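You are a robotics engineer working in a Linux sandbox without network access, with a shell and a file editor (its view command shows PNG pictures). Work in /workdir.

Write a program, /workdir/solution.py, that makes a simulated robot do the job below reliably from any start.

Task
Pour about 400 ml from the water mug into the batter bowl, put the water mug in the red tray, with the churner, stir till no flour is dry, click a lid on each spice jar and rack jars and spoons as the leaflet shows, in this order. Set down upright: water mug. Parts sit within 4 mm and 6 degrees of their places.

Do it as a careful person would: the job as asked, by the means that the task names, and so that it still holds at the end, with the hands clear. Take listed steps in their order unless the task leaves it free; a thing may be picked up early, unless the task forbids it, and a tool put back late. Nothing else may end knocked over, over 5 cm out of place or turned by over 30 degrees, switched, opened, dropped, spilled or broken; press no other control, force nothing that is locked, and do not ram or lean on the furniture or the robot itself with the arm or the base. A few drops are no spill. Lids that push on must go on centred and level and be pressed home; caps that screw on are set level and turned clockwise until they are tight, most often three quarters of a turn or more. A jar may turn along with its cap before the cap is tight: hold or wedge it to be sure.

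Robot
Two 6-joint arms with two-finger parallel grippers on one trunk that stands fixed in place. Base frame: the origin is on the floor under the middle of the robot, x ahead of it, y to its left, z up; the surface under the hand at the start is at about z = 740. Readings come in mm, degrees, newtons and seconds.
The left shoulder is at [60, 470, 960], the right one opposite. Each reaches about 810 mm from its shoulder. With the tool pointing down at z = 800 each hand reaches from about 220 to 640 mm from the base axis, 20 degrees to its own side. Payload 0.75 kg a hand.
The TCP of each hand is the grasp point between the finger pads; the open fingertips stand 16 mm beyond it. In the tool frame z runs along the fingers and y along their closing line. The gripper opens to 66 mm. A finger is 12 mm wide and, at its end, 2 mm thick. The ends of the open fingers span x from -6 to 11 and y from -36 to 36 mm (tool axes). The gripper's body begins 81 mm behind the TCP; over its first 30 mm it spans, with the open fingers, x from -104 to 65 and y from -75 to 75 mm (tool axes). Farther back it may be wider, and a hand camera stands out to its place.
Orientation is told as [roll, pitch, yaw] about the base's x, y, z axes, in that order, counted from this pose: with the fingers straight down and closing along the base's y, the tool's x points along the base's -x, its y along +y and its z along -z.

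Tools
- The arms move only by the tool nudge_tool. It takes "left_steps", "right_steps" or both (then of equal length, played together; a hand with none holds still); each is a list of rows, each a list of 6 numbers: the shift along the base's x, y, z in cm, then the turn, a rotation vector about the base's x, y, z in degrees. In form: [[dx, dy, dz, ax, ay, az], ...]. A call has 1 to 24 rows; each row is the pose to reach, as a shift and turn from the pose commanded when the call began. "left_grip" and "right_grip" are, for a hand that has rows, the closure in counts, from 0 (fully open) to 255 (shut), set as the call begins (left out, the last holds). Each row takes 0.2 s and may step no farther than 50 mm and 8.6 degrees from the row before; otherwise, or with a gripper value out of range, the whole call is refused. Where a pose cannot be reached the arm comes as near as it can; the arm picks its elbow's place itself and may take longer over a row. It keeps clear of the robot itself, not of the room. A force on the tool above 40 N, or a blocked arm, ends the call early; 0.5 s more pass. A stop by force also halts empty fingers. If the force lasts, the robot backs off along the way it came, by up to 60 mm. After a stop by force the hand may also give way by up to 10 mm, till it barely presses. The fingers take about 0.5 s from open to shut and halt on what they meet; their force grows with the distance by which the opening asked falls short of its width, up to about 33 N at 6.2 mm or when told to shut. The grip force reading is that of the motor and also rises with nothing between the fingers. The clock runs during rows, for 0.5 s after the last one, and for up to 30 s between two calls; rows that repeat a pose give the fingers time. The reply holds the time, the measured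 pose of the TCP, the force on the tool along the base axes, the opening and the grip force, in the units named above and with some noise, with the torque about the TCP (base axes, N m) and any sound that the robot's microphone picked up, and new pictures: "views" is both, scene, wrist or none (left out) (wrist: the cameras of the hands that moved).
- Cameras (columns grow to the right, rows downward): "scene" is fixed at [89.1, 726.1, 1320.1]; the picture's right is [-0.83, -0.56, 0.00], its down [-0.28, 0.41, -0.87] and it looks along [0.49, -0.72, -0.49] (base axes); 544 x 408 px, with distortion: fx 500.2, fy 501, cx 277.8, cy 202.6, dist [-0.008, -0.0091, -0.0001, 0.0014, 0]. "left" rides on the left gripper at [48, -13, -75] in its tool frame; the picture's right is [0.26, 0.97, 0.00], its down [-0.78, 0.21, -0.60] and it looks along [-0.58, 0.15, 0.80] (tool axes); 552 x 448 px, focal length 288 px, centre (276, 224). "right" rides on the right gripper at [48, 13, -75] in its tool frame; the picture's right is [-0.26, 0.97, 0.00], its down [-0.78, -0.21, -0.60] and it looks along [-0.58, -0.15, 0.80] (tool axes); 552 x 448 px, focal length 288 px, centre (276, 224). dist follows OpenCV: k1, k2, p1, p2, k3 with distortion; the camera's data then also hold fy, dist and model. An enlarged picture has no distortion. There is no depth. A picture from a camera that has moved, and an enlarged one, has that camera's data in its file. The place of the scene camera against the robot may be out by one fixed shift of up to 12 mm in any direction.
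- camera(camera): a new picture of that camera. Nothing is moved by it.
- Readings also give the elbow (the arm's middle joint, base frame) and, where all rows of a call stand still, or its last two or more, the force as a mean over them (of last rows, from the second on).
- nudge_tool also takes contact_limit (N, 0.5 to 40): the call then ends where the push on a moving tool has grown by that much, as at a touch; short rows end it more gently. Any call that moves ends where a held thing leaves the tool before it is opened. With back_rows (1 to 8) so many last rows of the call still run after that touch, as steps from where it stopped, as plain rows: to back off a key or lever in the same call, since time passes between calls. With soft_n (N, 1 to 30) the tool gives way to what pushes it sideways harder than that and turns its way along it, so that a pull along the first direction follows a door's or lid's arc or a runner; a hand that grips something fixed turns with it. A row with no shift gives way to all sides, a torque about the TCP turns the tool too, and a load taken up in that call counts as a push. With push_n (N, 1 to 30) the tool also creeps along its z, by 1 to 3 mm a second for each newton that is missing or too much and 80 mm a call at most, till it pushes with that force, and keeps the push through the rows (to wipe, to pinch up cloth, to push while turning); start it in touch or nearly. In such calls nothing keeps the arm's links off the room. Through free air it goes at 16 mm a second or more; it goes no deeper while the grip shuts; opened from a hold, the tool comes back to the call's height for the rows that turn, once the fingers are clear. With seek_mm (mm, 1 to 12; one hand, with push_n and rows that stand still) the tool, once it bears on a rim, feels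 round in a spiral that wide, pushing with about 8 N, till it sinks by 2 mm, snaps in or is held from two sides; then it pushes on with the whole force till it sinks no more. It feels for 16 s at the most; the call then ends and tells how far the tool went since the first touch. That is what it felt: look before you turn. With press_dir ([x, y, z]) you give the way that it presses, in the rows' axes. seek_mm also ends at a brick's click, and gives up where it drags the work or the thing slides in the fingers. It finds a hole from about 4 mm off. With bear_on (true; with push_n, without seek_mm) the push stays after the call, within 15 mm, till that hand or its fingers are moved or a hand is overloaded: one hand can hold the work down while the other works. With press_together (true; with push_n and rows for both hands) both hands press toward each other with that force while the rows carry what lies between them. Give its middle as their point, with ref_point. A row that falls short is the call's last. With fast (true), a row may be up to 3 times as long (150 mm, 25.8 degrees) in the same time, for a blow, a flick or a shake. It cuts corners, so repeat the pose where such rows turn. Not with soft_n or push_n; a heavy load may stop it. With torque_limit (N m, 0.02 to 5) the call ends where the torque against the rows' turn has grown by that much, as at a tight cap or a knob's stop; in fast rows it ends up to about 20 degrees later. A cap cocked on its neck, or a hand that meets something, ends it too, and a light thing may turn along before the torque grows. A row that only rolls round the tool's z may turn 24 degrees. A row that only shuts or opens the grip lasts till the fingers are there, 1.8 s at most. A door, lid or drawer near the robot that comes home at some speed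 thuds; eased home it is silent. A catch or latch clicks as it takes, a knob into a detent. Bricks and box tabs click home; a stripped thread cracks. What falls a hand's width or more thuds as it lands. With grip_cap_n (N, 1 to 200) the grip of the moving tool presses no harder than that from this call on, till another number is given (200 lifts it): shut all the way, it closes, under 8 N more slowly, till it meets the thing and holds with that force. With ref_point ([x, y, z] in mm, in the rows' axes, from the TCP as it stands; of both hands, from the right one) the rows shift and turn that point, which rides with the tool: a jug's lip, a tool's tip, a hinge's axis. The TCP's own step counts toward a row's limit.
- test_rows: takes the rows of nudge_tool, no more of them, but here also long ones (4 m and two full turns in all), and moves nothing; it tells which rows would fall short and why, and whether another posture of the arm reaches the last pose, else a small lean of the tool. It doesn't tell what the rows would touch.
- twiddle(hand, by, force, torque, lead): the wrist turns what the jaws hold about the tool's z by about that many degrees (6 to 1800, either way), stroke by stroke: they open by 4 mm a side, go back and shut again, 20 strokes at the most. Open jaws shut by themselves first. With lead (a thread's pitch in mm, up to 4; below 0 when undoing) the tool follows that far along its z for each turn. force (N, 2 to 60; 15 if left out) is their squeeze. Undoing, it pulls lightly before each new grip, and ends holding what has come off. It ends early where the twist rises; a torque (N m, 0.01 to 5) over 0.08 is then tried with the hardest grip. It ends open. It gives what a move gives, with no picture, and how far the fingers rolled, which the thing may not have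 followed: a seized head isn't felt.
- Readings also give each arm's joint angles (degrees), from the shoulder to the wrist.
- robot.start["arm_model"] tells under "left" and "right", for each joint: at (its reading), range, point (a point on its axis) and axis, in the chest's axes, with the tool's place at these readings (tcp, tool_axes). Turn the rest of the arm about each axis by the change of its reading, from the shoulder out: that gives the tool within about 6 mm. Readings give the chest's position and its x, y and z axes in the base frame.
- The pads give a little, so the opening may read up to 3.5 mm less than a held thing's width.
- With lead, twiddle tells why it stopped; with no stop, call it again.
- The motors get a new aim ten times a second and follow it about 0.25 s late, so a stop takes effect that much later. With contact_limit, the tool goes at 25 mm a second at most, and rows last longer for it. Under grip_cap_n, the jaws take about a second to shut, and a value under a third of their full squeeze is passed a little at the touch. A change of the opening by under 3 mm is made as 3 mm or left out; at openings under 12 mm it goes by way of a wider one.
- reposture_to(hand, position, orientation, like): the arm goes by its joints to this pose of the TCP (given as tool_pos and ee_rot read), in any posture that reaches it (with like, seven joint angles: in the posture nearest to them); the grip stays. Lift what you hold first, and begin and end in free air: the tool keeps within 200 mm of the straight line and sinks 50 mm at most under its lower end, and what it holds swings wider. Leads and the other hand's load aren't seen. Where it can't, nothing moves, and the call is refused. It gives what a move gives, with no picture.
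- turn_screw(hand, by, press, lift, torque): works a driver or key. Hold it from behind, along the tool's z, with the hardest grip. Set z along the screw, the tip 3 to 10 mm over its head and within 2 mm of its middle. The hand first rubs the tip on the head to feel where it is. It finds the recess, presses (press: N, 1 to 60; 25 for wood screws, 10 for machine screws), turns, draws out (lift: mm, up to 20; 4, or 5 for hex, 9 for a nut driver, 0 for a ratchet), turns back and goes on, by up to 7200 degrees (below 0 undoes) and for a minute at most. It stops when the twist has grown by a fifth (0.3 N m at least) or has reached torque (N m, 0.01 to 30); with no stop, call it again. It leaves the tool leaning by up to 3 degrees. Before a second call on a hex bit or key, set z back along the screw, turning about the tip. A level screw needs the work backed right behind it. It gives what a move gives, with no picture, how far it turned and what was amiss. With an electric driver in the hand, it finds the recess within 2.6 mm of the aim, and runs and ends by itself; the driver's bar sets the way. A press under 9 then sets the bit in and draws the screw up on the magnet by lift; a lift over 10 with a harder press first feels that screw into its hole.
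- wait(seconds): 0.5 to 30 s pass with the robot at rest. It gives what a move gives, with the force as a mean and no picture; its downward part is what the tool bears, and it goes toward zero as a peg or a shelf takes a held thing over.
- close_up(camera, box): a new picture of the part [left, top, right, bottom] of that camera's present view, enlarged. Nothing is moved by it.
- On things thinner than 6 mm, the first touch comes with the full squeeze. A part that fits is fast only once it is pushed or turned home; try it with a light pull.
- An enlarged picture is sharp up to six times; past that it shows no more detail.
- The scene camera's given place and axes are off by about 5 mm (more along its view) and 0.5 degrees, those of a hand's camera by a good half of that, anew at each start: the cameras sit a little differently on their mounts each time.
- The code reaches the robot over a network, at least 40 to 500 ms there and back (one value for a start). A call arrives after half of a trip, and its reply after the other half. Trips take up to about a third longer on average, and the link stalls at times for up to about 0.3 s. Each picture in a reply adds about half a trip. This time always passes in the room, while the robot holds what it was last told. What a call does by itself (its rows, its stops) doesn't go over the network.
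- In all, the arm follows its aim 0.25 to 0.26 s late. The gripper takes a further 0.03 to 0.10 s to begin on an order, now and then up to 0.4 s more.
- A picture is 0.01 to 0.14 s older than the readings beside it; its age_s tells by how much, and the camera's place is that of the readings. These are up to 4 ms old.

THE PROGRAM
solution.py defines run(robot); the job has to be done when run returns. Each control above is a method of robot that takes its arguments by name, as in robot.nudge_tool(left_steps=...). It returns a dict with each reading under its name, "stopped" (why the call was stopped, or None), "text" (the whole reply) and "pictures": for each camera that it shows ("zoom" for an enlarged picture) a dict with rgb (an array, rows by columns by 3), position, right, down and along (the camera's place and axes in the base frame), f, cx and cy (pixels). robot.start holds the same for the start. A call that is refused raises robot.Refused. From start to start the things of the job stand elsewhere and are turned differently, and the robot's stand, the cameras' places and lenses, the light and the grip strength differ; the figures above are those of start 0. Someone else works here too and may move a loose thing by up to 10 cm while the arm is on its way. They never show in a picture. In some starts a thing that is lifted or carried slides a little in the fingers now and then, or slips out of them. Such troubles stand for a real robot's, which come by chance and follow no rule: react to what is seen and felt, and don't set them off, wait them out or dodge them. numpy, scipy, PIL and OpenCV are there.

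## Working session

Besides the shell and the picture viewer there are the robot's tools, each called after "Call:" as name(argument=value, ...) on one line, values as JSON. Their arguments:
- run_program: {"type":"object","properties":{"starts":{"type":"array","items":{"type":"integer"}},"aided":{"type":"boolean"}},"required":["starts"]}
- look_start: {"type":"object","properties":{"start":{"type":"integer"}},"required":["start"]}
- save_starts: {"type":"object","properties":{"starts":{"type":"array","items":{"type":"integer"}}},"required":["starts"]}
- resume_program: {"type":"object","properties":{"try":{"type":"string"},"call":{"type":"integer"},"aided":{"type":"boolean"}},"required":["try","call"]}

Start 0 reads:
t: 0.0
left_tool_pos: [319.0, 152.2, 1064.3]
left_ee_rot: [0.8, 0.5, -0.1]
left_wrist_force: [0.8, -0.4, 0.1]
left_torque: [-0.03, -0.02, 0.02]
left_finger_gap: 66.1
left_gripper_force: 0.2
left_joint angles: [50.9, 10.7, 0.0, 75.5, 0.0, 94.8, 50.7]
left_elbow: [132.0, 382.0, 1244.1]
right_tool_pos: [265.9, -112.3, 1065.0]
right_ee_rot: [-0.6, 0.4, 0.2]
right_wrist_force: [0.5, 0.7, 0.0]
right_torque: [0.0, 0.03, -0.01]
right_finger_gap: 66.1
right_gripper_force: 0.0
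right_joint angles: [60.0, 11.1, 0.0, 74.8, 0.1, 94.9, 59.8]
right_elbow: [118.1, -369.0, 1243.2]
chest position: [-0.0, -0.1, 960.0]
chest axes: [[1.0, 0.0004, 0.0], [-0.0004, 1.0, 0.0], [0.0, 0.0, 1.0]]
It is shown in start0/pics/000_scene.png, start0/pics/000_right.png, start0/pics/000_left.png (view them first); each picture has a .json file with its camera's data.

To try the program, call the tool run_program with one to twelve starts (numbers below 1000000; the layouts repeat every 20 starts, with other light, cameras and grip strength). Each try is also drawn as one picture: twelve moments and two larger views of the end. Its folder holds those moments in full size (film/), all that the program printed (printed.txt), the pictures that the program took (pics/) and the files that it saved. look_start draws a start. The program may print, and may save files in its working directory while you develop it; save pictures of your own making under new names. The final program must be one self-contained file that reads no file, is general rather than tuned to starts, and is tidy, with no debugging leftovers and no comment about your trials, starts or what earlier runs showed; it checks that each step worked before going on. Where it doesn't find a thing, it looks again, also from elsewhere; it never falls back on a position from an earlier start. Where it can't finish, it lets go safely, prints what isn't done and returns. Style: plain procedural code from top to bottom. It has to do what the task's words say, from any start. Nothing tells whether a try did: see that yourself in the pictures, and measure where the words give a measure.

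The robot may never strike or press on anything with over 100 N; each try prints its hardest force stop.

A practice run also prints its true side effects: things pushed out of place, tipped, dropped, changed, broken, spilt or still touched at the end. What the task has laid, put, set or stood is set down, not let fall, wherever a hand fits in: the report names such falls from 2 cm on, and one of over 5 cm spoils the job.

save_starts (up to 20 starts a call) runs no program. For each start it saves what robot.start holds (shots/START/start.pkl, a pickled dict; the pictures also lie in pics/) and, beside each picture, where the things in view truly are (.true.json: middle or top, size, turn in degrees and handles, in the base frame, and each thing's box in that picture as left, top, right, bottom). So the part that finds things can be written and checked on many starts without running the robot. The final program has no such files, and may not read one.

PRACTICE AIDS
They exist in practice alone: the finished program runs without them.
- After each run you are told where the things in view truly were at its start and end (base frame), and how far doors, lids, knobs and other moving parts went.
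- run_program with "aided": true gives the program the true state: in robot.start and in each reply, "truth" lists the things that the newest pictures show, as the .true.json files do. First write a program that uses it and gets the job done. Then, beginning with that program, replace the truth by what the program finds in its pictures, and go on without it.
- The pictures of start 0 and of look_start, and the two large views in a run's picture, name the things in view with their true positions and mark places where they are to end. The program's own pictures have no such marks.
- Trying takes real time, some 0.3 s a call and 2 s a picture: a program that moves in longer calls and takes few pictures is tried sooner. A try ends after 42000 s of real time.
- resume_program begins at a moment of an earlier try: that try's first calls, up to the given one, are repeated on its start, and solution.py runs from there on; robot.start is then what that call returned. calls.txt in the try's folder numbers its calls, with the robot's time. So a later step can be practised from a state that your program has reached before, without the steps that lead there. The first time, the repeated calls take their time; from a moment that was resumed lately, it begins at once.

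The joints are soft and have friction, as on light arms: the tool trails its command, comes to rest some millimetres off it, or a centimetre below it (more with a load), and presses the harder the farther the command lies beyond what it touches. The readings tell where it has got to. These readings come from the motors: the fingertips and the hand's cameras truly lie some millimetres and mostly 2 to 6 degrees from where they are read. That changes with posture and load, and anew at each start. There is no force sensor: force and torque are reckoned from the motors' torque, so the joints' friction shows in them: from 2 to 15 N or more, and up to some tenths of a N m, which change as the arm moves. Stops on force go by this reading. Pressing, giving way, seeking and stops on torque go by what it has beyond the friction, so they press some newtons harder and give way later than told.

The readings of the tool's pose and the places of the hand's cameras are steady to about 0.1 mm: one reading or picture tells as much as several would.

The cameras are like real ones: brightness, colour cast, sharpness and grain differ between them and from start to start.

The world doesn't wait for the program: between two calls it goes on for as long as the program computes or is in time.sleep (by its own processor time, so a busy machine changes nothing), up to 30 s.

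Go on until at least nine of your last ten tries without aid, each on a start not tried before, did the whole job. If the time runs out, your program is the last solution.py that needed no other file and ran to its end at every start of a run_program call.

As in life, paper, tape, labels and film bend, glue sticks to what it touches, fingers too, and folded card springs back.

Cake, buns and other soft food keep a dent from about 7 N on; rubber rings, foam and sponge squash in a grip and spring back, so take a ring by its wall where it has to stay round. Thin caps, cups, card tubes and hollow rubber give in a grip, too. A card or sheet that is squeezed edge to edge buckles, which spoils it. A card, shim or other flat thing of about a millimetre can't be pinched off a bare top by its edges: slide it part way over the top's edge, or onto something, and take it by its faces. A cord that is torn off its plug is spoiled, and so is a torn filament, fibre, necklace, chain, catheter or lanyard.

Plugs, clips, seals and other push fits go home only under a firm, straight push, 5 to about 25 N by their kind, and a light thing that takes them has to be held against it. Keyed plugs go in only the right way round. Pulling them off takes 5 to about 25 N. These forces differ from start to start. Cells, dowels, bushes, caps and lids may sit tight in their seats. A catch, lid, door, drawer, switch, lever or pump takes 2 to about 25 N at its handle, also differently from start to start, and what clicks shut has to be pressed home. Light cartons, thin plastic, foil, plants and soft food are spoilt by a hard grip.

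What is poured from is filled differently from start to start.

```bash
cd /workdir; ls -laR . | head -50; cat start0/pics/*.json; nproc; free -g; python3 -c "import sys, numpy, scipy, cv2, PIL; print(sys.version, numpy.__version__, scipy.__version__, cv2.__version__, PIL.__version__)"
```

```text
.:
total 16
drwxr-xr-x  4 agent agent 4096 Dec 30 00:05 .
drwxr-xr-x 22 root  root  4096 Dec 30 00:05 ..
drwxr-xr-x  2 agent agent 4096 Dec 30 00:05 pics
drwxr-xr-x  3 agent agent 4096 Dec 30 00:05 start0

./pics:
total 8
drwxr-xr-x 2 agent agent 4096 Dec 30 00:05 .
drwxr-xr-x 4 agent agent 4096 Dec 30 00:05 ..

./start0:
total 12
drwxr-xr-x 3 agent agent 4096 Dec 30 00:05 .
drwxr-xr-x 4 agent agent 4096 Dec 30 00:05 ..
drwxr-xr-x 2 agent agent 4096 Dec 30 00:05 pics

./start0/pics:
total 924
drwxr-xr-x 2 agent agent   4096 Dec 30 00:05 .
drwxr-xr-x 3 agent agent   4096 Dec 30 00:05 ..
-rw-r--r-- 1 agent agent    196 Jan  1  1970 000_left.json
-rw-r--r-- 1 agent agent 282629 Jan  1  1970 000_left.png
-rw-r--r-- 1 agent agent    198 Jan  1  1970 000_right.json
-rw-r--r-- 1 agent agent 312341 Jan  1  1970 000_right.png
-rw-r--r-- 1 agent agent    274 Jan  1  1970 000_scene.json
-rw-r--r-- 1 agent agent 320035 Jan  1  1970 000_scene.png
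{"position": [271.1, 138.8, 1139.8], "right": [-0.2532, 0.9673, 0.0148], "down": [0.7813, 0.1955, 0.5927], "along": [0.5705, 0.1616, -0.8052], "f": 288.5, "cx": 276.0, "cy": 224.0, "age_s": 0.108}{"position": [218.6, -98.3, 1140.1], "right": [0.2536, 0.9672, -0.0126], "down": [0.7802, -0.1969, 0.5938], "along": [0.5718, -0.1603, -0.8046], "f": 288.5, "cx": 276.0, "cy": 224.0, "age_s": 0.112}{"position": [89.1, 726.1, 1320.1], "right": [-0.8262, -0.5634, 0.0], "down": [-0.2782, 0.408, -0.8696], "along": [0.4899, -0.7184, -0.4938], "f": 500.2, "cx": 277.8, "cy": 202.6, "fy": 501.0, "dist": [-0.008, -0.0091, -0.0001, 0.0014, 0], "model": "radial", "age_s": 0.091}2
               total        used        free      shared  buff/cache   available
Mem:               3           0           3           0           0           3
Swap:              0           0           0
3.13.15 (main, Aug  5 2026, 12:25:43) [GCC 15.3.0] 2.3.5 1.16.1 4.12.0 12.3.0
```

View /workdir/start0/pics/000_scene.png

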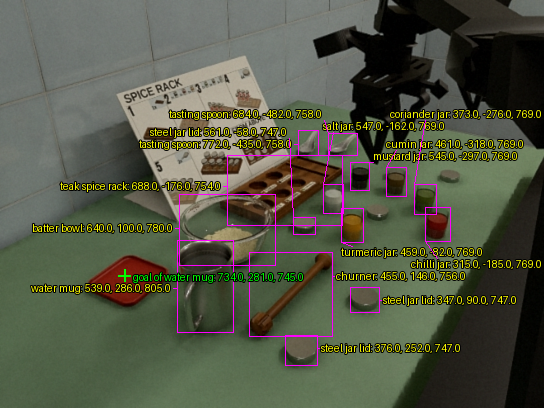

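View /workdir/start0/pics/000_right.png

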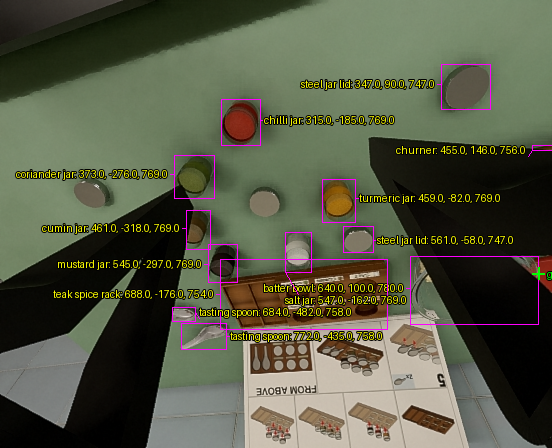

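View /workdir/start0/pics/000_left.png

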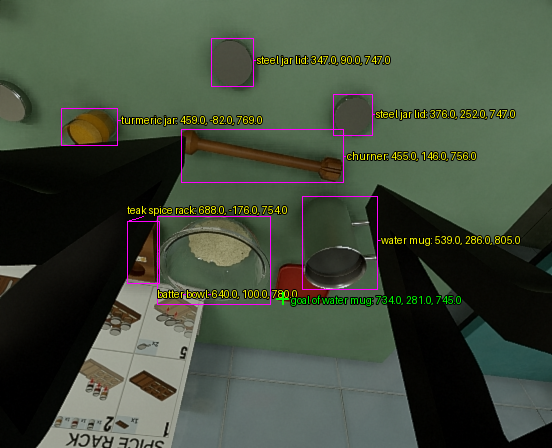

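Call:
save_starts(starts=[0,1,2,3,4,5,6,7,8,9,10,11,12,13,14,15,16,17,18,19])

```text
shots/0: start.pkl, pics/000_scene.true.json, pics/000_right.true.json, pics/000_left.true.json
shots/1: start.pkl, pics/000_scene.true.json, pics/000_right.true.json, pics/000_left.true.json
shots/2: start.pkl, pics/000_scene.true.json, pics/000_right.true.json, pics/000_left.true.json
shots/3: start.pkl, pics/000_scene.true.json, pics/000_right.true.json, pics/000_left.true.json
shots/4: start.pkl, pics/000_scene.true.json, pics/000_right.true.json, pics/000_left.true.json
shots/5: start.pkl, pics/000_scene.true.json, pics/000_right.true.json, pics/000_left.true.json
shots/6: start.pkl, pics/000_scene.true.json, pics/000_right.true.json, pics/000_left.true.json
shots/7: start.pkl, pics/000_scene.true.json, pics/000_right.true.json, pics/000_left.true.json
shots/8: start.pkl, pics/000_scene.true.json, pics/000_right.true.json, pics/000_left.true.json
shots/9: start.pkl, pics/000_scene.true.json, pics/000_right.true.json, pics/000_left.true.json
shots/10: start.pkl, pics/000_scene.true.json, pics/000_right.true.json, pics/000_left.true.json
shots/11: start.pkl, pics/000_scene.true.json, pics/000_right.true.json, pics/000_left.true.json
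shots/12: start.pkl, pics/000_scene.true.json, pics/000_right.true.json, pics/000_left.true.json
shots/13: start.pkl, pics/000_scene.true.json, pics/000_right.true.json, pics/000_left.true.json
shots/14: start.pkl, pics/000_scene.true.json, pics/000_right.true.json, pics/000_left.true.json
shots/15: start.pkl, pics/000_scene.true.json, pics/000_right.true.json, pics/000_left.true.json
shots/16: start.pkl, pics/000_scene.true.json, pics/000_right.true.json, pics/000_left.true.json
shots/17: start.pkl, pics/000_scene.true.json, pics/000_right.true.json, pics/000_left.true.json
shots/18: start.pkl, pics/000_scene.true.json, pics/000_right.true.json, pics/000_left.true.json
shots/19: start.pkl, pics/000_scene.true.json, pics/000_right.true.json, pics/000_left.true.json
```

Call:
look_start(start=1)

```text
t: 0.0
left_tool_pos: [282.9, 54.8, 1063.9]
left_ee_rot: [0.7, 0.5, -0.2]
left_wrist_force: [0.8, -0.4, -0.4]
left_torque: [0.04, 0.02, 0.01]
left_finger_gap: 66.0
left_gripper_force: 0.1
left_joint angles: [61.7, 24.8, 0.0, 54.4, 0.1, 101.7, 61.5]
left_elbow: [145.0, 312.1, 1206.9]
right_tool_pos: [338.0, -246.1, 1103.7]
right_ee_rot: [-0.5, 0.6, 0.2]
right_wrist_force: [0.8, 0.2, 0.4]
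right_torque: [0.01, -0.04, -0.03]
right_finger_gap: 66.0
right_gripper_force: 0.1
right_joint angles: [38.9, 0.6, 0.0, 80.9, 0.0, 99.3, 38.7]
right_elbow: [109.0, -429.9, 1259.0]
chest position: [0.0, -0.1, 960.1]
chest axes: [[1.0, 0.0004, 0.0], [-0.0004, 1.0, 0.0], [0.0, 0.0, 1.0]]
pictures: runs/002_start1/pics/000_scene.png, runs/002_start1/pics/000_right.png, runs/002_start1/pics/000_left.png
```

```bash
cd /workdir; cat shots/0/pics/000_scene.true.json; echo; cat shots/0/pics/000_right.true.json; echo; python3 -c "
import pickle
d=pickle.load(open('shots/0/start.pkl','rb'))
for k,v in d.items():
    if k=='pictures':
        for c,p in v.items(): print(c,{a:(b if a!='rgb' else b.shape) for a,b in p.items()})
    else: print(k,':',v)
"
```

```text
{"time_s": 0.0, "things": [{"name": "water mug", "centre": [539.0, 286.0, 805.0], "size": [125.0, 84.0, 129.0], "yaw": 109.0, "tilt": 0, "foot_top_z": [740.0, 869.0], "handles": [[521.0, 339.0, 815.0]], "box": [177, 240, 233, 332]}, {"name": "batter bowl", "centre": [640.0, 100.0, 780.0], "size": [184.0, 184.0, 81.0], "yaw": -92.0, "tilt": 0, "foot_top_z": [740.0, 821.0], "box": [179, 194, 275, 265]}, {"name": "mug tray", "top": [734.0, 281.0, 745.0], "size": [107.0, 107.0], "yaw": -86.0}, {"name": "churner", "centre": [455.0, 146.0, 756.0], "size": [31.0, 31.0, 228.0], "yaw": -1.0, "tilt": 90, "foot_top_z": [740.0, 771.0], "box": [249, 252, 332, 336]}, {"name": "teak spice rack", "centre": [688.0, -176.0, 754.0], "size": [318.0, 144.0, 28.0], "yaw": -92.0, "tilt": 0, "foot_top_z": [740.0, 768.0], "box": [227, 155, 342, 225]}, {"name": "turmeric jar", "centre": [459.0, -82.0, 769.0], "size": [42.0, 42.0, 58.0], "yaw": -33.0, "tilt": 0, "foot_top_z": [740.0, 798.0], "box": [341, 208, 363, 242]}, {"name": "chilli jar", "centre":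 [315.0, -185.0, 769.0], "size": [42.0, 42.0, 58.0], "yaw": -129.0, "tilt": 0, "foot_top_z": [740.0, 798.0], "box": [425, 207, 450, 241]}, {"name": "mustard jar", "centre": [545.0, -297.0, 769.0], "size": [42.0, 42.0, 58.0], "yaw": -46.0, "tilt": 0, "foot_top_z": [740.0, 798.0], "box": [350, 162, 369, 190]}, {"name": "salt jar", "centre": [547.0, -162.0, 769.0], "size": [42.0, 42.0, 58.0], "yaw": -137.0, "tilt": 0, "foot_top_z": [740.0, 798.0], "box": [323, 184, 343, 213]}, {"name": "cumin jar", "centre": [461.0, -318.0, 769.0], "size": [42.0, 42.0, 58.0], "yaw": 82.0, "tilt": 0, "foot_top_z": [740.0, 798.0], "box": [386, 167, 406, 196]}, {"name": "coriander jar", "centre": [373.0, -276.0, 769.0], "size": [42.0, 42.0, 58.0], "yaw": 89.0, "tilt": 0, "foot_top_z": [740.0, 798.0], "box": [414, 184, 436, 214]}, {"name": "tasting spoon", "centre": [772.0, -435.0, 758.0], "size": [117.0, 45.0, 35.0], "yaw": -78.0, "tilt": 1, "foot_top_z": [739.0, 776.0], "box": [298, 130, 318, 155]}, {"name": "tasting spoon", "centre": [684.0, -482.0, 758.0], "size": [117.0, 45.0, 35.0], "yaw": -104.0, "tilt": 1, "foot_top_z": [739.0, 776.0], "box": [328, 133, 357, 155]}, {"name": "steel jar lid", "centre": [376.0, 252.0, 747.0], "size": [48.0, 48.0, 15.0], "yaw": 15.0, "tilt": 0, "foot_top_z": [740.0, 755.0], "box": [285, 335, 317, 365]}, {"name": "steel jar lid", "centre": [561.0, -58.0, 747.0], "size": [48.0, 48.0, 15.0], "yaw": -102.0, "tilt": 0, "foot_top_z": [740.0, 755.0], "box": [293, 217, 315, 234]}, {"name": "steel jar lid", "centre": [347.0, 90.0, 747.0], "size": [48.0, 48.0, 15.0], "yaw": 167.0, "tilt": 0, "foot_top_z": [740.0, 755.0], "box": [350, 287, 379, 312]}]}
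{"time_s": 0.0, "things": [{"name": "water mug", "centre": [539.0, 286.0, 805.0], "size": [125.0, 84.0, 129.0], "yaw": 109.0, "tilt": 0, "foot_top_z": [740.0, 869.0], "handles": [[521.0, 339.0, 815.0]]}, {"name": "batter bowl", "centre": [640.0, 100.0, 780.0], "size": [184.0, 184.0, 81.0], "yaw": -92.0, "tilt": 0, "foot_top_z": [740.0, 821.0], "box": [410, 256, 538, 324]}, {"name": "mug tray", "top": [734.0, 281.0, 745.0], "size": [107.0, 107.0], "yaw": -86.0}, {"name": "churner", "centre": [455.0, 146.0, 756.0], "size": [31.0, 31.0, 228.0], "yaw": -1.0, "tilt": 90, "foot_top_z": [740.0, 771.0], "box": [532, 145, 552, 150]}, {"name": "teak spice rack", "centre": [688.0, -176.0, 754.0], "size": [318.0, 144.0, 28.0], "yaw": -92.0, "tilt": 0, "foot_top_z": [740.0, 768.0], "box": [220, 259, 387, 329]}, {"name": "turmeric jar", "centre": [459.0, -82.0, 769.0], "size": [42.0, 42.0, 58.0], "yaw": -33.0, "tilt": 0, "foot_top_z": [740.0, 798.0], "box": [322, 179, 355, 222]}, {"name": "chilli jar", "centre": [315.0, -185.0, 769.0], "size": [42.0, 42.0, 58.0], "yaw": -129.0, "tilt": 0, "foot_top_z": [740.0, 798.0], "box": [221, 99, 260, 145]}, {"name": "mustard jar", "centre": [545.0, -297.0, 769.0], "size": [42.0, 42.0, 58.0], "yaw": -46.0, "tilt": 0, "foot_top_z": [740.0, 798.0], "box": [208, 244, 237, 282]}, {"name": "salt jar", "centre": [547.0, -162.0, 769.0], "size": [42.0, 42.0, 58.0], "yaw": -137.0, "tilt": 0, "foot_top_z": [740.0, 798.0], "box": [285, 232, 311, 272]}, {"name": "cumin jar", "centre": [461.0, -318.0, 769.0], "size": [42.0, 42.0, 58.0], "yaw": 82.0, "tilt": 0, "foot_top_z": [740.0, 798.0], "box": [186, 210, 210, 249]}, {"name": "coriander jar", "centre": [373.0, -276.0, 769.0], "size": [42.0, 42.0, 58.0], "yaw": 89.0, "tilt": 0, "foot_top_z": [740.0, 798.0],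 "box": [174, 155, 214, 198]}, {"name": "tasting spoon", "centre": [772.0, -435.0, 758.0], "size": [117.0, 45.0, 35.0], "yaw": -78.0, "tilt": 1, "foot_top_z": [739.0, 776.0], "box": [181, 323, 226, 349]}, {"name": "tasting spoon", "centre": [684.0, -482.0, 758.0], "size": [117.0, 45.0, 35.0], "yaw": -104.0, "tilt": 1, "foot_top_z": [739.0, 776.0], "box": [172, 307, 195, 321]}, {"name": "steel jar lid", "centre": [376.0, 252.0, 747.0], "size": [48.0, 48.0, 15.0], "yaw": 15.0, "tilt": 0, "foot_top_z": [740.0, 755.0]}, {"name": "steel jar lid", "centre": [561.0, -58.0, 747.0], "size": [48.0, 48.0, 15.0], "yaw": -102.0, "tilt": 0, "foot_top_z": [740.0, 755.0], "box": [343, 226, 373, 252]}, {"name": "steel jar lid", "centre": [347.0, 90.0, 747.0], "size": [48.0, 48.0, 15.0], "yaw": 167.0, "tilt": 0, "foot_top_z": [740.0, 755.0], "box": [441, 64, 490, 109]}]}
stopped : None
text : t: 0.0
left_tool_pos: [319.0, 152.2, 1064.3]
left_ee_rot: [0.8, 0.5, -0.1]
left_wrist_force: [0.8, -0.4, 0.1]
left_torque: [-0.03, -0.02, 0.02]
left_finger_gap: 66.1
left_gripper_force: 0.2
left_joint angles: [50.9, 10.7, 0.0, 75.5, 0.0, 94.8, 50.7]
left_elbow: [132.0, 382.0, 1244.1]
right_tool_pos: [265.9, -112.3, 1065.0]
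right_ee_rot: [-0.6, 0.4, 0.2]
right_wrist_force: [0.5, 0.7, 0.0]
right_torque: [0.0, 0.03, -0.01]
right_finger_gap: 66.1
right_gripper_force: 0.0
right_joint angles: [60.0, 11.1, 0.0, 74.8, 0.1, 94.9, 59.8]
right_elbow: [118.1, -369.0, 1243.2]
chest position: [-0.0, -0.1, 960.0]
chest axes: [[1.0, 0.0004, 0.0], [-0.0004, 1.0, 0.0], [0.0, 0.0, 1.0]]
t : 0.0
left_tool_pos : [319.0, 152.2, 1064.3]
left_ee_rot : [0.8, 0.5, -0.1]
left_wrist_force : [0.8, -0.4, 0.1]
left_torque : [-0.03, -0.02, 0.02]
left_finger_gap : 66.1
left_gripper_force : 0.2
left_joint angles : [50.9, 10.7, 0.0, 75.5, 0.0, 94.8, 50.7]
left_elbow : [132.0, 382.0, 1244.1]
right_tool_pos : [265.9, -112.3, 1065.0]
right_ee_rot : [-0.6, 0.4, 0.2]
right_wrist_force : [0.5, 0.7, 0.0]
right_torque : [0.0, 0.03, -0.01]
right_finger_gap : 66.1
right_gripper_force : 0.0
right_joint angles : [60.0, 11.1, 0.0, 74.8, 0.1, 94.9, 59.8]
right_elbow : [118.1, -369.0, 1243.2]
chest position : [-0.0, -0.1, 960.0]
chest axes : [[1.0, 0.0004, 0.0], [-0.0004, 1.0, 0.0], [0.0, 0.0, 1.0]]
scene {'position': array([  89.1,  726.1, 1320.1]), 'right': array([-0.8262, -0.5634,  0.    ]), 'down': array([-0.2782,  0.408 , -0.8696]), 'along': array([ 0.4899, -0.7184, -0.4938]), 'f': 500.2, 'cx': 277.8, 'cy': 202.6, 'fy': 501.0, 'dist': array([-0.008 , -0.0091, -0.0001,  0.0014,  0.    ]), 'model': 'radial', 'age_s': 0.091, 'rgb': (408, 544, 3)}
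right {'position': array([ 218.6,  -98.3, 1140.1]), 'right': array([ 0.2536,  0.9672, -0.0126]), 'down': array([ 0.7802, -0.1969,  0.5938]), 'along': array([ 0.5718, -0.1603, -0.8046]), 'f': 288.5, 'cx': 276.0, 'cy': 224.0, 'age_s': 0.112, 'rgb': (448, 552, 3)}
left {'position': array([ 271.1,  138.8, 1139.8]), 'right': array([-0.2532,  0.9673,  0.0148]), 'down': array([0.7813, 0.1955, 0.5927]), 'along': array([ 0.5705,  0.1616, -0.8052]), 'f': 288.5, 'cx': 276.0, 'cy': 224.0, 'age_s': 0.108, 'rgb': (448, 552, 3)}
arm_model : {'left': {'at': [50.86, 10.67, 0.0, 75.45, -0.04, 94.82, 50.7], 'range': [[-175.0, 175.0], [-104.0, 70.0], [0.0, 0.0], [2.0, 178.0], [-175.0, 175.0], [-105.0, 126.0], [-175.0, 175.0]], 'point': [[60.0, 470.0, -48.0], [60.0, 470.0, 0.0], [60.0, 470.0, 0.0], [132.0, 381.5, 283.8], [257.9, 226.8, 297.3], [320.9, 149.4, 304.1], [319.9, 150.8, 199.3]], 'axis': [[0.0, 0.0, -1.0], [0.7756, 0.6312, 0.0], [0.0, 0.0, 0.0], [0.7756, 0.6312, 0.0], [-0.6298, 0.7738, -0.0676], [0.7756, 0.6312, 0.0006], [0.0099, -0.0132, 0.9999]], 'slides': [False, False, False, False, False, False, False], 'tcp': [319.0, 152.0, 104.4], 'tool_axes': [[-1.0, 0.0019, 0.0092], [0.002, 0.9999, 0.0132], [-0.0091, 0.0132, -0.9999]]}, 'right': {'at': [60.04, 11.08, 0.0, 74.76, 0.1, 94.93, 59.82], 'range': [[-175.0, 175.0], [-104.0, 70.0], [0.0, 0.0], [2.0, 178.0], [-175.0, 175.0], [-105.0, 126.0], [-175.0, 175.0]], 'point': [[60.0, -470.0, -48.0], [60.0, -470.0, 0.0], [60.0, -470.0, 0.0], [118.0, -369.4, 283.0], [217.6, -196.6, 297.5], [267.4, -110.2, 304.7], [266.6, -111.3, 200.0]], 'axis': [[0.0, 0.0, 1.0], [-0.8664, 0.4994, 0.0], [0.0, 0.0, 0.0], [-0.8664, 0.4994, 0.0], [0.4981, 0.8641, 0.0726], [-0.8664, 0.4993, 0.0018], [-0.0082, -0.0107, -0.9999]], 'slides': [False, False, False, False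, False, False, False], 'tcp': [265.9, -112.3, 105.0], 'tool_axes': [[-1.0, -0.0031, 0.0075], [-0.0032, 0.9999, -0.0107], [-0.0074, -0.0107, -0.9999]]}}
```

View /workdir/runs/002_start1/pics/000_scene.png

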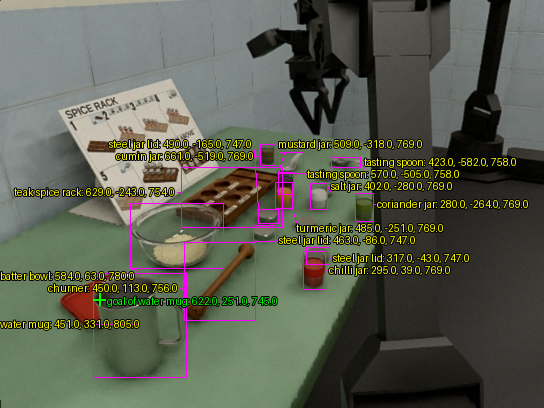

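```bash
cd /workdir; mkdir -p tools view; cat > tools/sheet.py <<'E'
import pickle,numpy as np,cv2,json
for cam in ['scene','left','right']:
    for k in range(0,20,6):
        ims=[]
        for s in range(k,min(k+6,20)):
            d=pickle.load(open(f'shots/{s}/start.pkl','rb'))
            im=d['pictures'][cam]['rgb'].copy()
            cv2.putText(im,str(s),(5,25),0,0.9,(255,255,0),2)
            ims.append(im)
        while len(ims)<6: ims.append(ims[0]*0)
        cv2.imwrite(f'view/{cam}_{k}.png',np.vstack([np.hstack(ims[:3]),np.hstack(ims[3:])])[...,::-1])
E
python3 tools/sheet.py; python3 - <<'E'
import json,pickle
for s in range(20):
    seen={}
    for c in ['scene','left','right']:
        for t in json.load(open(f'shots/{s}/pics/000_{c}.true.json'))['things']:
            p=t.get('centre',t.get('top'))
            seen[(t['name'],tuple(p))]=t
    d=pickle.load(open(f'shots/{s}/start.pkl','rb'))
    print('==',s,d['left_tool_pos'],d['right_tool_pos'],d['pictures']['scene']['position'])
    print('; '.join(f"{n.replace('steel jar ','').replace('teak spice ','').replace(' jar','J').replace('tasting ','')} {int(p[0])},{int(p[1])},{int(p[2])} y{int(t['yaw'])}" for (n,p),t in seen.items()))
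E
```

```text
== 0 [319.0, 152.2, 1064.3] [265.9, -112.3, 1065.0] [  89.1  726.1 1320.1]
water mug 539,286,805 y109; batter bowl 640,100,780 y-92; mug tray 734,281,745 y-86; churner 455,146,756 y-1; rack 688,-176,754 y-92; turmericJ 459,-82,769 y-33; chilliJ 315,-185,769 y-129; mustardJ 545,-297,769 y-46; saltJ 547,-162,769 y-137; cuminJ 461,-318,769 y82; corianderJ 373,-276,769 y89; spoon 772,-435,758 y-78; spoon 684,-482,758 y-104; lid 376,252,747 y15; lid 561,-58,747 y-102; lid 347,90,747 y167
== 1 [282.9, 54.8, 1063.9] [338.0, -246.1, 1103.7] [  50.8  726.4 1257. ]
water mug 451,331,805 y-158; batter bowl 584,63,780 y-92; mug tray 622,251,745 y-107; churner 450,113,756 y2; rack 629,-243,754 y-91; turmericJ 485,-251,769 y86; chilliJ 295,39,769 y12; mustardJ 509,-318,769 y88; saltJ 402,-280,769 y46; cuminJ 661,-519,769 y92; corianderJ 280,-264,769 y-162; spoon 423,-582,758 y151; spoon 570,-505,758 y-96; lid 317,-43,747 y149; lid 463,-86,747 y103; lid 490,-165,747 y172
== 2 [315.6, 159.5, 1064.3] [315.3, -159.1, 1085.2] [  147.  -1296.5  1410.6]
water mug 475,293,805 y-175; batter bowl 630,55,780 y-90; mug tray 641,250,745 y-66; churner 455,106,756 y-2; rack 703,-225,754 y-88; turmericJ 391,-20,769 y-102; chilliJ 367,143,769 y-148; mustardJ 311,-187,769 y9; saltJ 564,-271,769 y11; cuminJ 738,-559,769 y167; corianderJ 519,190,769 y-74; spoon 385,-357,758 y-171; spoon 599,-542,758 y-91; lid 544,-81,747 y103; lid 567,-168,747 y97; lid 551,-387,747 y-78
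== 3 [384.5, 280.5, 1066.6] [278.9, -72.0, 1065.3] [ 192.7 -835.6 1304. ]
water mug 497,390,805 y115; batter bowl 637,202,780 y-176; mug tray 751,380,745 y-88; churner 405,246,756 y-1; rack 632,-89,754 y-88; turmericJ 507,-93,769 y-70; chilliJ 489,117,769 y177; mustardJ 451,-18,769 y-175; saltJ 339,31,769 y99; cuminJ 512,-167,769 y18; corianderJ 330,194,769 y-17; spoon 695,-349,758 y-98; spoon 605,-343,758 y-109; lid 424,55,747 y-92; lid 306,-225,747 y17; lid 235,54,747 y-147
== 4 [316.2, 157.7, 1065.0] [270.4, -101.5, 1065.1] [ 184.3  771.1 1249.8]
water mug 464,339,805 y-172; batter bowl 553,109,780 y-87; mug tray 667,327,745 y-80; churner 405,146,756 y-1; rack 637,-169,754 y-94; turmericJ 486,-285,769 y-118; chilliJ 405,-283,769 y-146; mustardJ 436,-365,769 y-110; saltJ 500,-155,769 y-151; cuminJ 364,-516,769 y-37; corianderJ 418,-106,769 y131; spoon 651,-429,758 y-92; spoon 573,-434,758 y-84; lid 413,-9,747 y-88; lid 241,-202,747 y-165; lid 302,69,747 y28
== 5 [284.7, 48.6, 1063.6] [308.0, -172.9, 1089.8] [  288.6 -1124.7  1098.6]
water mug 495,242,805 y120; batter bowl 606,53,780 y-94; mug tray 710,269,745 y-73; churner 365,122,756 y10; rack 643,-245,754 y-95; turmericJ 600,-589,769 y-16; chilliJ 284,-298,769 y-68; mustardJ 603,-459,769 y-147; saltJ 512,-202,769 y125; cuminJ 418,-146,769 y14; corianderJ 500,-359,769 y64; spoon 691,-562,758 y-100; spoon 501,-629,758 y-134; lid 299,-66,747 y-103; lid 382,-309,747 y-5; lid 436,-219,747 y-102
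== 6 [321.2, 146.6, 1064.7] [266.9, -110.0, 1064.8] [  169.8 -1199.6  1395.8]
water mug 466,435,805 y74; batter bowl 673,148,780 y-83; mug tray 680,334,745 y-84; churner 441,163,756 y3; rack 669,-143,754 y-90; turmericJ 297,-296,769 y-66; chilliJ 346,114,769 y-40; mustardJ 550,-386,769 y149; saltJ 524,-157,769 y-151; cuminJ 314,-117,769 y-115; corianderJ 521,67,769 y93; spoon 742,-396,758 y-70; spoon 640,-406,758 y-96; lid 537,-299,747 y-26; lid 362,-32,747 y98; lid 461,-44,747 y43
== 7 [318.9, 152.7, 1065.4] [322.1, -144.2, 1064.6] [ 113.9  875.4 1176. ]
water mug 501,367,805 y-84; batter bowl 604,107,780 y-98; mug tray 691,313,745 y-87; churner 383,139,756 y4; rack 620,-179,754 y-90; turmericJ 484,-315,769 y178; chilliJ 445,-83,769 y-78; mustardJ 518,-385,769 y163; saltJ 612,-394,769 y-70; cuminJ 279,-38,769 y77; corianderJ 312,42,769 y-66; spoon 651,-507,758 y-16; spoon 481,-516,758 y-145; lid 306,-124,747 y-106; lid 481,-177,747 y-127; lid 302,-212,747 y1
== 8 [268.4, 108.0, 1064.9] [310.9, -167.6, 1065.1] [  13.7 -867.4 1310.3]
water mug 506,306,805 y-77; batter bowl 578,101,780 y-93; mug tray 721,303,745 y-82; churner 401,161,756 y2; rack 642,-174,754 y-91; turmericJ 454,-194,769 y-19; chilliJ 340,178,769 y-170; mustardJ 764,-499,769 y57; saltJ 314,67,769 y-67; cuminJ 334,-221,769 y47; corianderJ 420,-115,769 y-136; spoon 593,-433,758 y147; spoon 489,-489,758 y95; lid 512,-111,747 y-56; lid 332,-63,747 y-64; lid 249,-77,747 y59
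== 9 [271.4, 98.8, 1112.0] [309.6, -170.9, 1065.3] [  -1.9 -995.7 1106.8]
water mug 494,290,805 y113; batter bowl 582,108,780 y-90; mug tray 723,315,745 y-95; churner 398,190,756 y-2; rack 634,-180,754 y-88; turmericJ 260,-265,769 y-128; chilliJ 517,-42,769 y-82; mustardJ 367,-490,769 y174; saltJ 505,-230,769 y99; cuminJ 458,-298,769 y88; corianderJ 324,-10,769 y-67; spoon 739,-470,758 y-132; spoon 588,-436,758 y-77; lid 411,-128,747 y83; lid 507,-119,747 y-99; lid 374,-358,747 y52
== 10 [278.9, 75.0, 1064.4] [358.2, -213.9, 1065.0] [  268.5 -1161.5  1069.5]
water mug 495,242,805 y120; batter bowl 547,51,780 y-91; churner 367,121,756 y11; rack 616,-234,754 y-88; turmericJ 405,-138,769 y170; chilliJ 488,-91,769 y-84; mustardJ 219,-168,769 y129; saltJ 493,-227,769 y15; cuminJ 481,-357,769 y-136; corianderJ 284,62,769 y112; spoon 690,-557,758 y-150; spoon 538,-491,758 y133; lid 419,-215,747 y103; lid 315,-87,747 y173; lid 317,-264,747 y30; lid 400,-381,747 y-52
== 11 [301.0, 185.3, 1105.7] [275.8, -83.7, 1064.1] [  42.4  889.5 1198.5]
water mug 495,392,805 y120; batter bowl 614,203,780 y-87; mug tray 639,380,745 y-88; churner 397,266,756 y-3; rack 630,-90,754 y-90; turmericJ 473,-75,769 y-62; chilliJ 474,115,769 y167; mustardJ 655,-290,769 y-102; saltJ 354,-73,769 y115; cuminJ 512,-447,769 y155; corianderJ 386,72,769 y81; spoon 725,-436,758 y-13; spoon 585,-331,758 y-87; lid 323,285,747 y-25; lid 438,-2,747 y-108; lid 337,-158,747 y128
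== 12 [311.4, 167.4, 1064.7] [266.8, -109.7, 1064.6] [ 172.  -890.5 1191.4]
water mug 479,354,805 y-89; batter bowl 576,152,780 y-98; mug tray 619,378,745 y-93; churner 405,196,756 y-1; rack 649,-130,754 y-91; turmericJ 374,-440,769 y155; chilliJ 308,-55,769 y-71; mustardJ 481,-250,769 y-165; saltJ 307,114,769 y-127; cuminJ 405,35,769 y-95; corianderJ 498,-84,769 y-107; spoon 684,-397,758 y54; spoon 576,-367,758 y100; lid 327,227,747 y-178; lid 408,-136,747 y-70; lid 401,-222,747 y156
== 13 [267.1, 111.1, 1104.2] [264.5, -115.7, 1064.6] [  109.4 -1322.5  1330.8]
water mug 478,358,805 y141; batter bowl 581,117,780 y-89; mug tray 686,310,745 y-106; churner 417,118,756 y-8; rack 651,-163,754 y-88; turmericJ 305,-355,769 y46; chilliJ 513,-71,769 y-4; mustardJ 328,-476,769 y103; saltJ 441,-53,769 y117; cuminJ 476,-401,769 y173; corianderJ 351,-267,769 y-18; spoon 707,-430,758 y-90; spoon 436,-493,758 y33; lid 292,16,747 y28; lid 480,-168,747 y55; lid 357,-71,747 y-47
== 14 [277.8, 79.7, 1099.0] [311.1, -166.0, 1065.3] [  87.8 -906.2 1292.4]
water mug 495,292,805 y120; batter bowl 641,82,780 y-89; mug tray 715,315,745 y-82; churner 386,156,756 y0; rack 625,-192,754 y-89; turmericJ 431,-213,769 y51; chilliJ 468,97,769 y66; mustardJ 479,-330,769 y9; saltJ 231,-175,769 y119; cuminJ 486,-495,769 y8; corianderJ 489,-19,769 y-174; spoon 708,-482,758 y111; spoon 590,-447,758 y-88; lid 452,-112,747 y9; lid 302,-93,747 y132; lid 414,-37,747 y-30
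== 15 [302.5, 182.6, 1104.9] [281.7, -60.0, 1064.0] [ 298.2 -997.1 1111.6]
water mug 519,510,805 y-176; batter bowl 615,210,780 y-97; mug tray 678,404,745 y-92; churner 440,274,756 y-3; rack 608,-70,754 y-92; turmericJ 275,-353,769 y85; chilliJ 320,-42,769 y-151; mustardJ 513,-449,769 y148; saltJ 649,-333,769 y-161; cuminJ 420,-111,769 y8; corianderJ 376,44,769 y92; spoon 748,-425,758 y-154; spoon 569,-342,758 y-77; lid 331,397,747 y14; lid 417,-196,747 y-88; lid 346,130,747 y-156
== 16 [286.9, 28.0, 1063.9] [430.8, -368.4, 1065.5] [   66.6 -1361.9  1273.7]
water mug 492,319,805 y8; batter bowl 569,17,780 y-89; mug tray 719,194,745 y-84; churner 372,91,756 y11; rack 638,-289,754 y-97; turmericJ 243,-157,769 y6; chilliJ 494,-131,769 y-106; mustardJ 503,-365,769 y97; saltJ 481,-202,769 y-16; cuminJ 307,-498,769 y83; corianderJ 370,-257,769 y43; spoon 653,-544,758 y-101; spoon 546,-571,758 y-55; lid 462,-298,747 y180; lid 498,-445,747 y-53; lid 315,-123,747 y-12
== 17 [320.4, 149.7, 1064.7] [316.4, -156.3, 1065.2] [ 312.7 -961.1 1206.8]
water mug 442,376,805 y-138; batter bowl 582,102,780 y-92; mug tray 675,295,745 y-75; churner 441,143,756 y-1; rack 615,-174,754 y-92; turmericJ 450,-532,769 y0; chilliJ 346,101,769 y-161; mustardJ 426,-453,769 y153; saltJ 408,-115,769 y93; cuminJ 745,-354,769 y118; corianderJ 490,-49,769 y71; spoon 720,-441,758 y-4; spoon 334,-156,758 y86; lid 525,257,747 y-87; lid 242,-176,747 y-78; lid 469,-227,747 y-65
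== 18 [267.2, 111.5, 1064.7] [264.3, -117.2, 1116.1] [ 178.2  808.1 1181.2]
water mug 459,351,805 y-76; batter bowl 590,99,780 y-82; mug tray 648,315,745 y-55; churner 443,151,756 y3; rack 643,-186,754 y-86; turmericJ 322,-159,769 y-46; chilliJ 334,8,769 y25; mustardJ 513,-437,769 y-99; saltJ 465,-143,769 y-157; cuminJ 476,-514,769 y-149; corianderJ 466,-242,769 y-177; spoon 692,-431,758 y-103; spoon 603,-452,758 y-84; lid 462,-56,747 y-151; lid 253,-19,747 y178; lid 507,-344,747 y99
== 19 [278.2, 77.9, 1064.8] [318.0, -725.6, 1057.6] [ 260.6  856.2 1092.5]
water mug 545,292,805 y120; batter bowl 585,101,780 y-4; mug tray 742,318,745 y-61; churner 427,183,756 y-2; rack 694,-181,754 y-84; turmericJ 335,-322,769 y71; chilliJ 327,-139,769 y-7; mustardJ 351,-502,769 y96; saltJ 568,-203,769 y-87; cuminJ 550,-323,769 y-163; corianderJ 356,180,769 y80; spoon 511,-536,758 y-85; spoon 621,-473,758 y-85; lid 313,-15,747 y164; lid 473,-100,747 y-75; lid 398,-145,747 y-94
```

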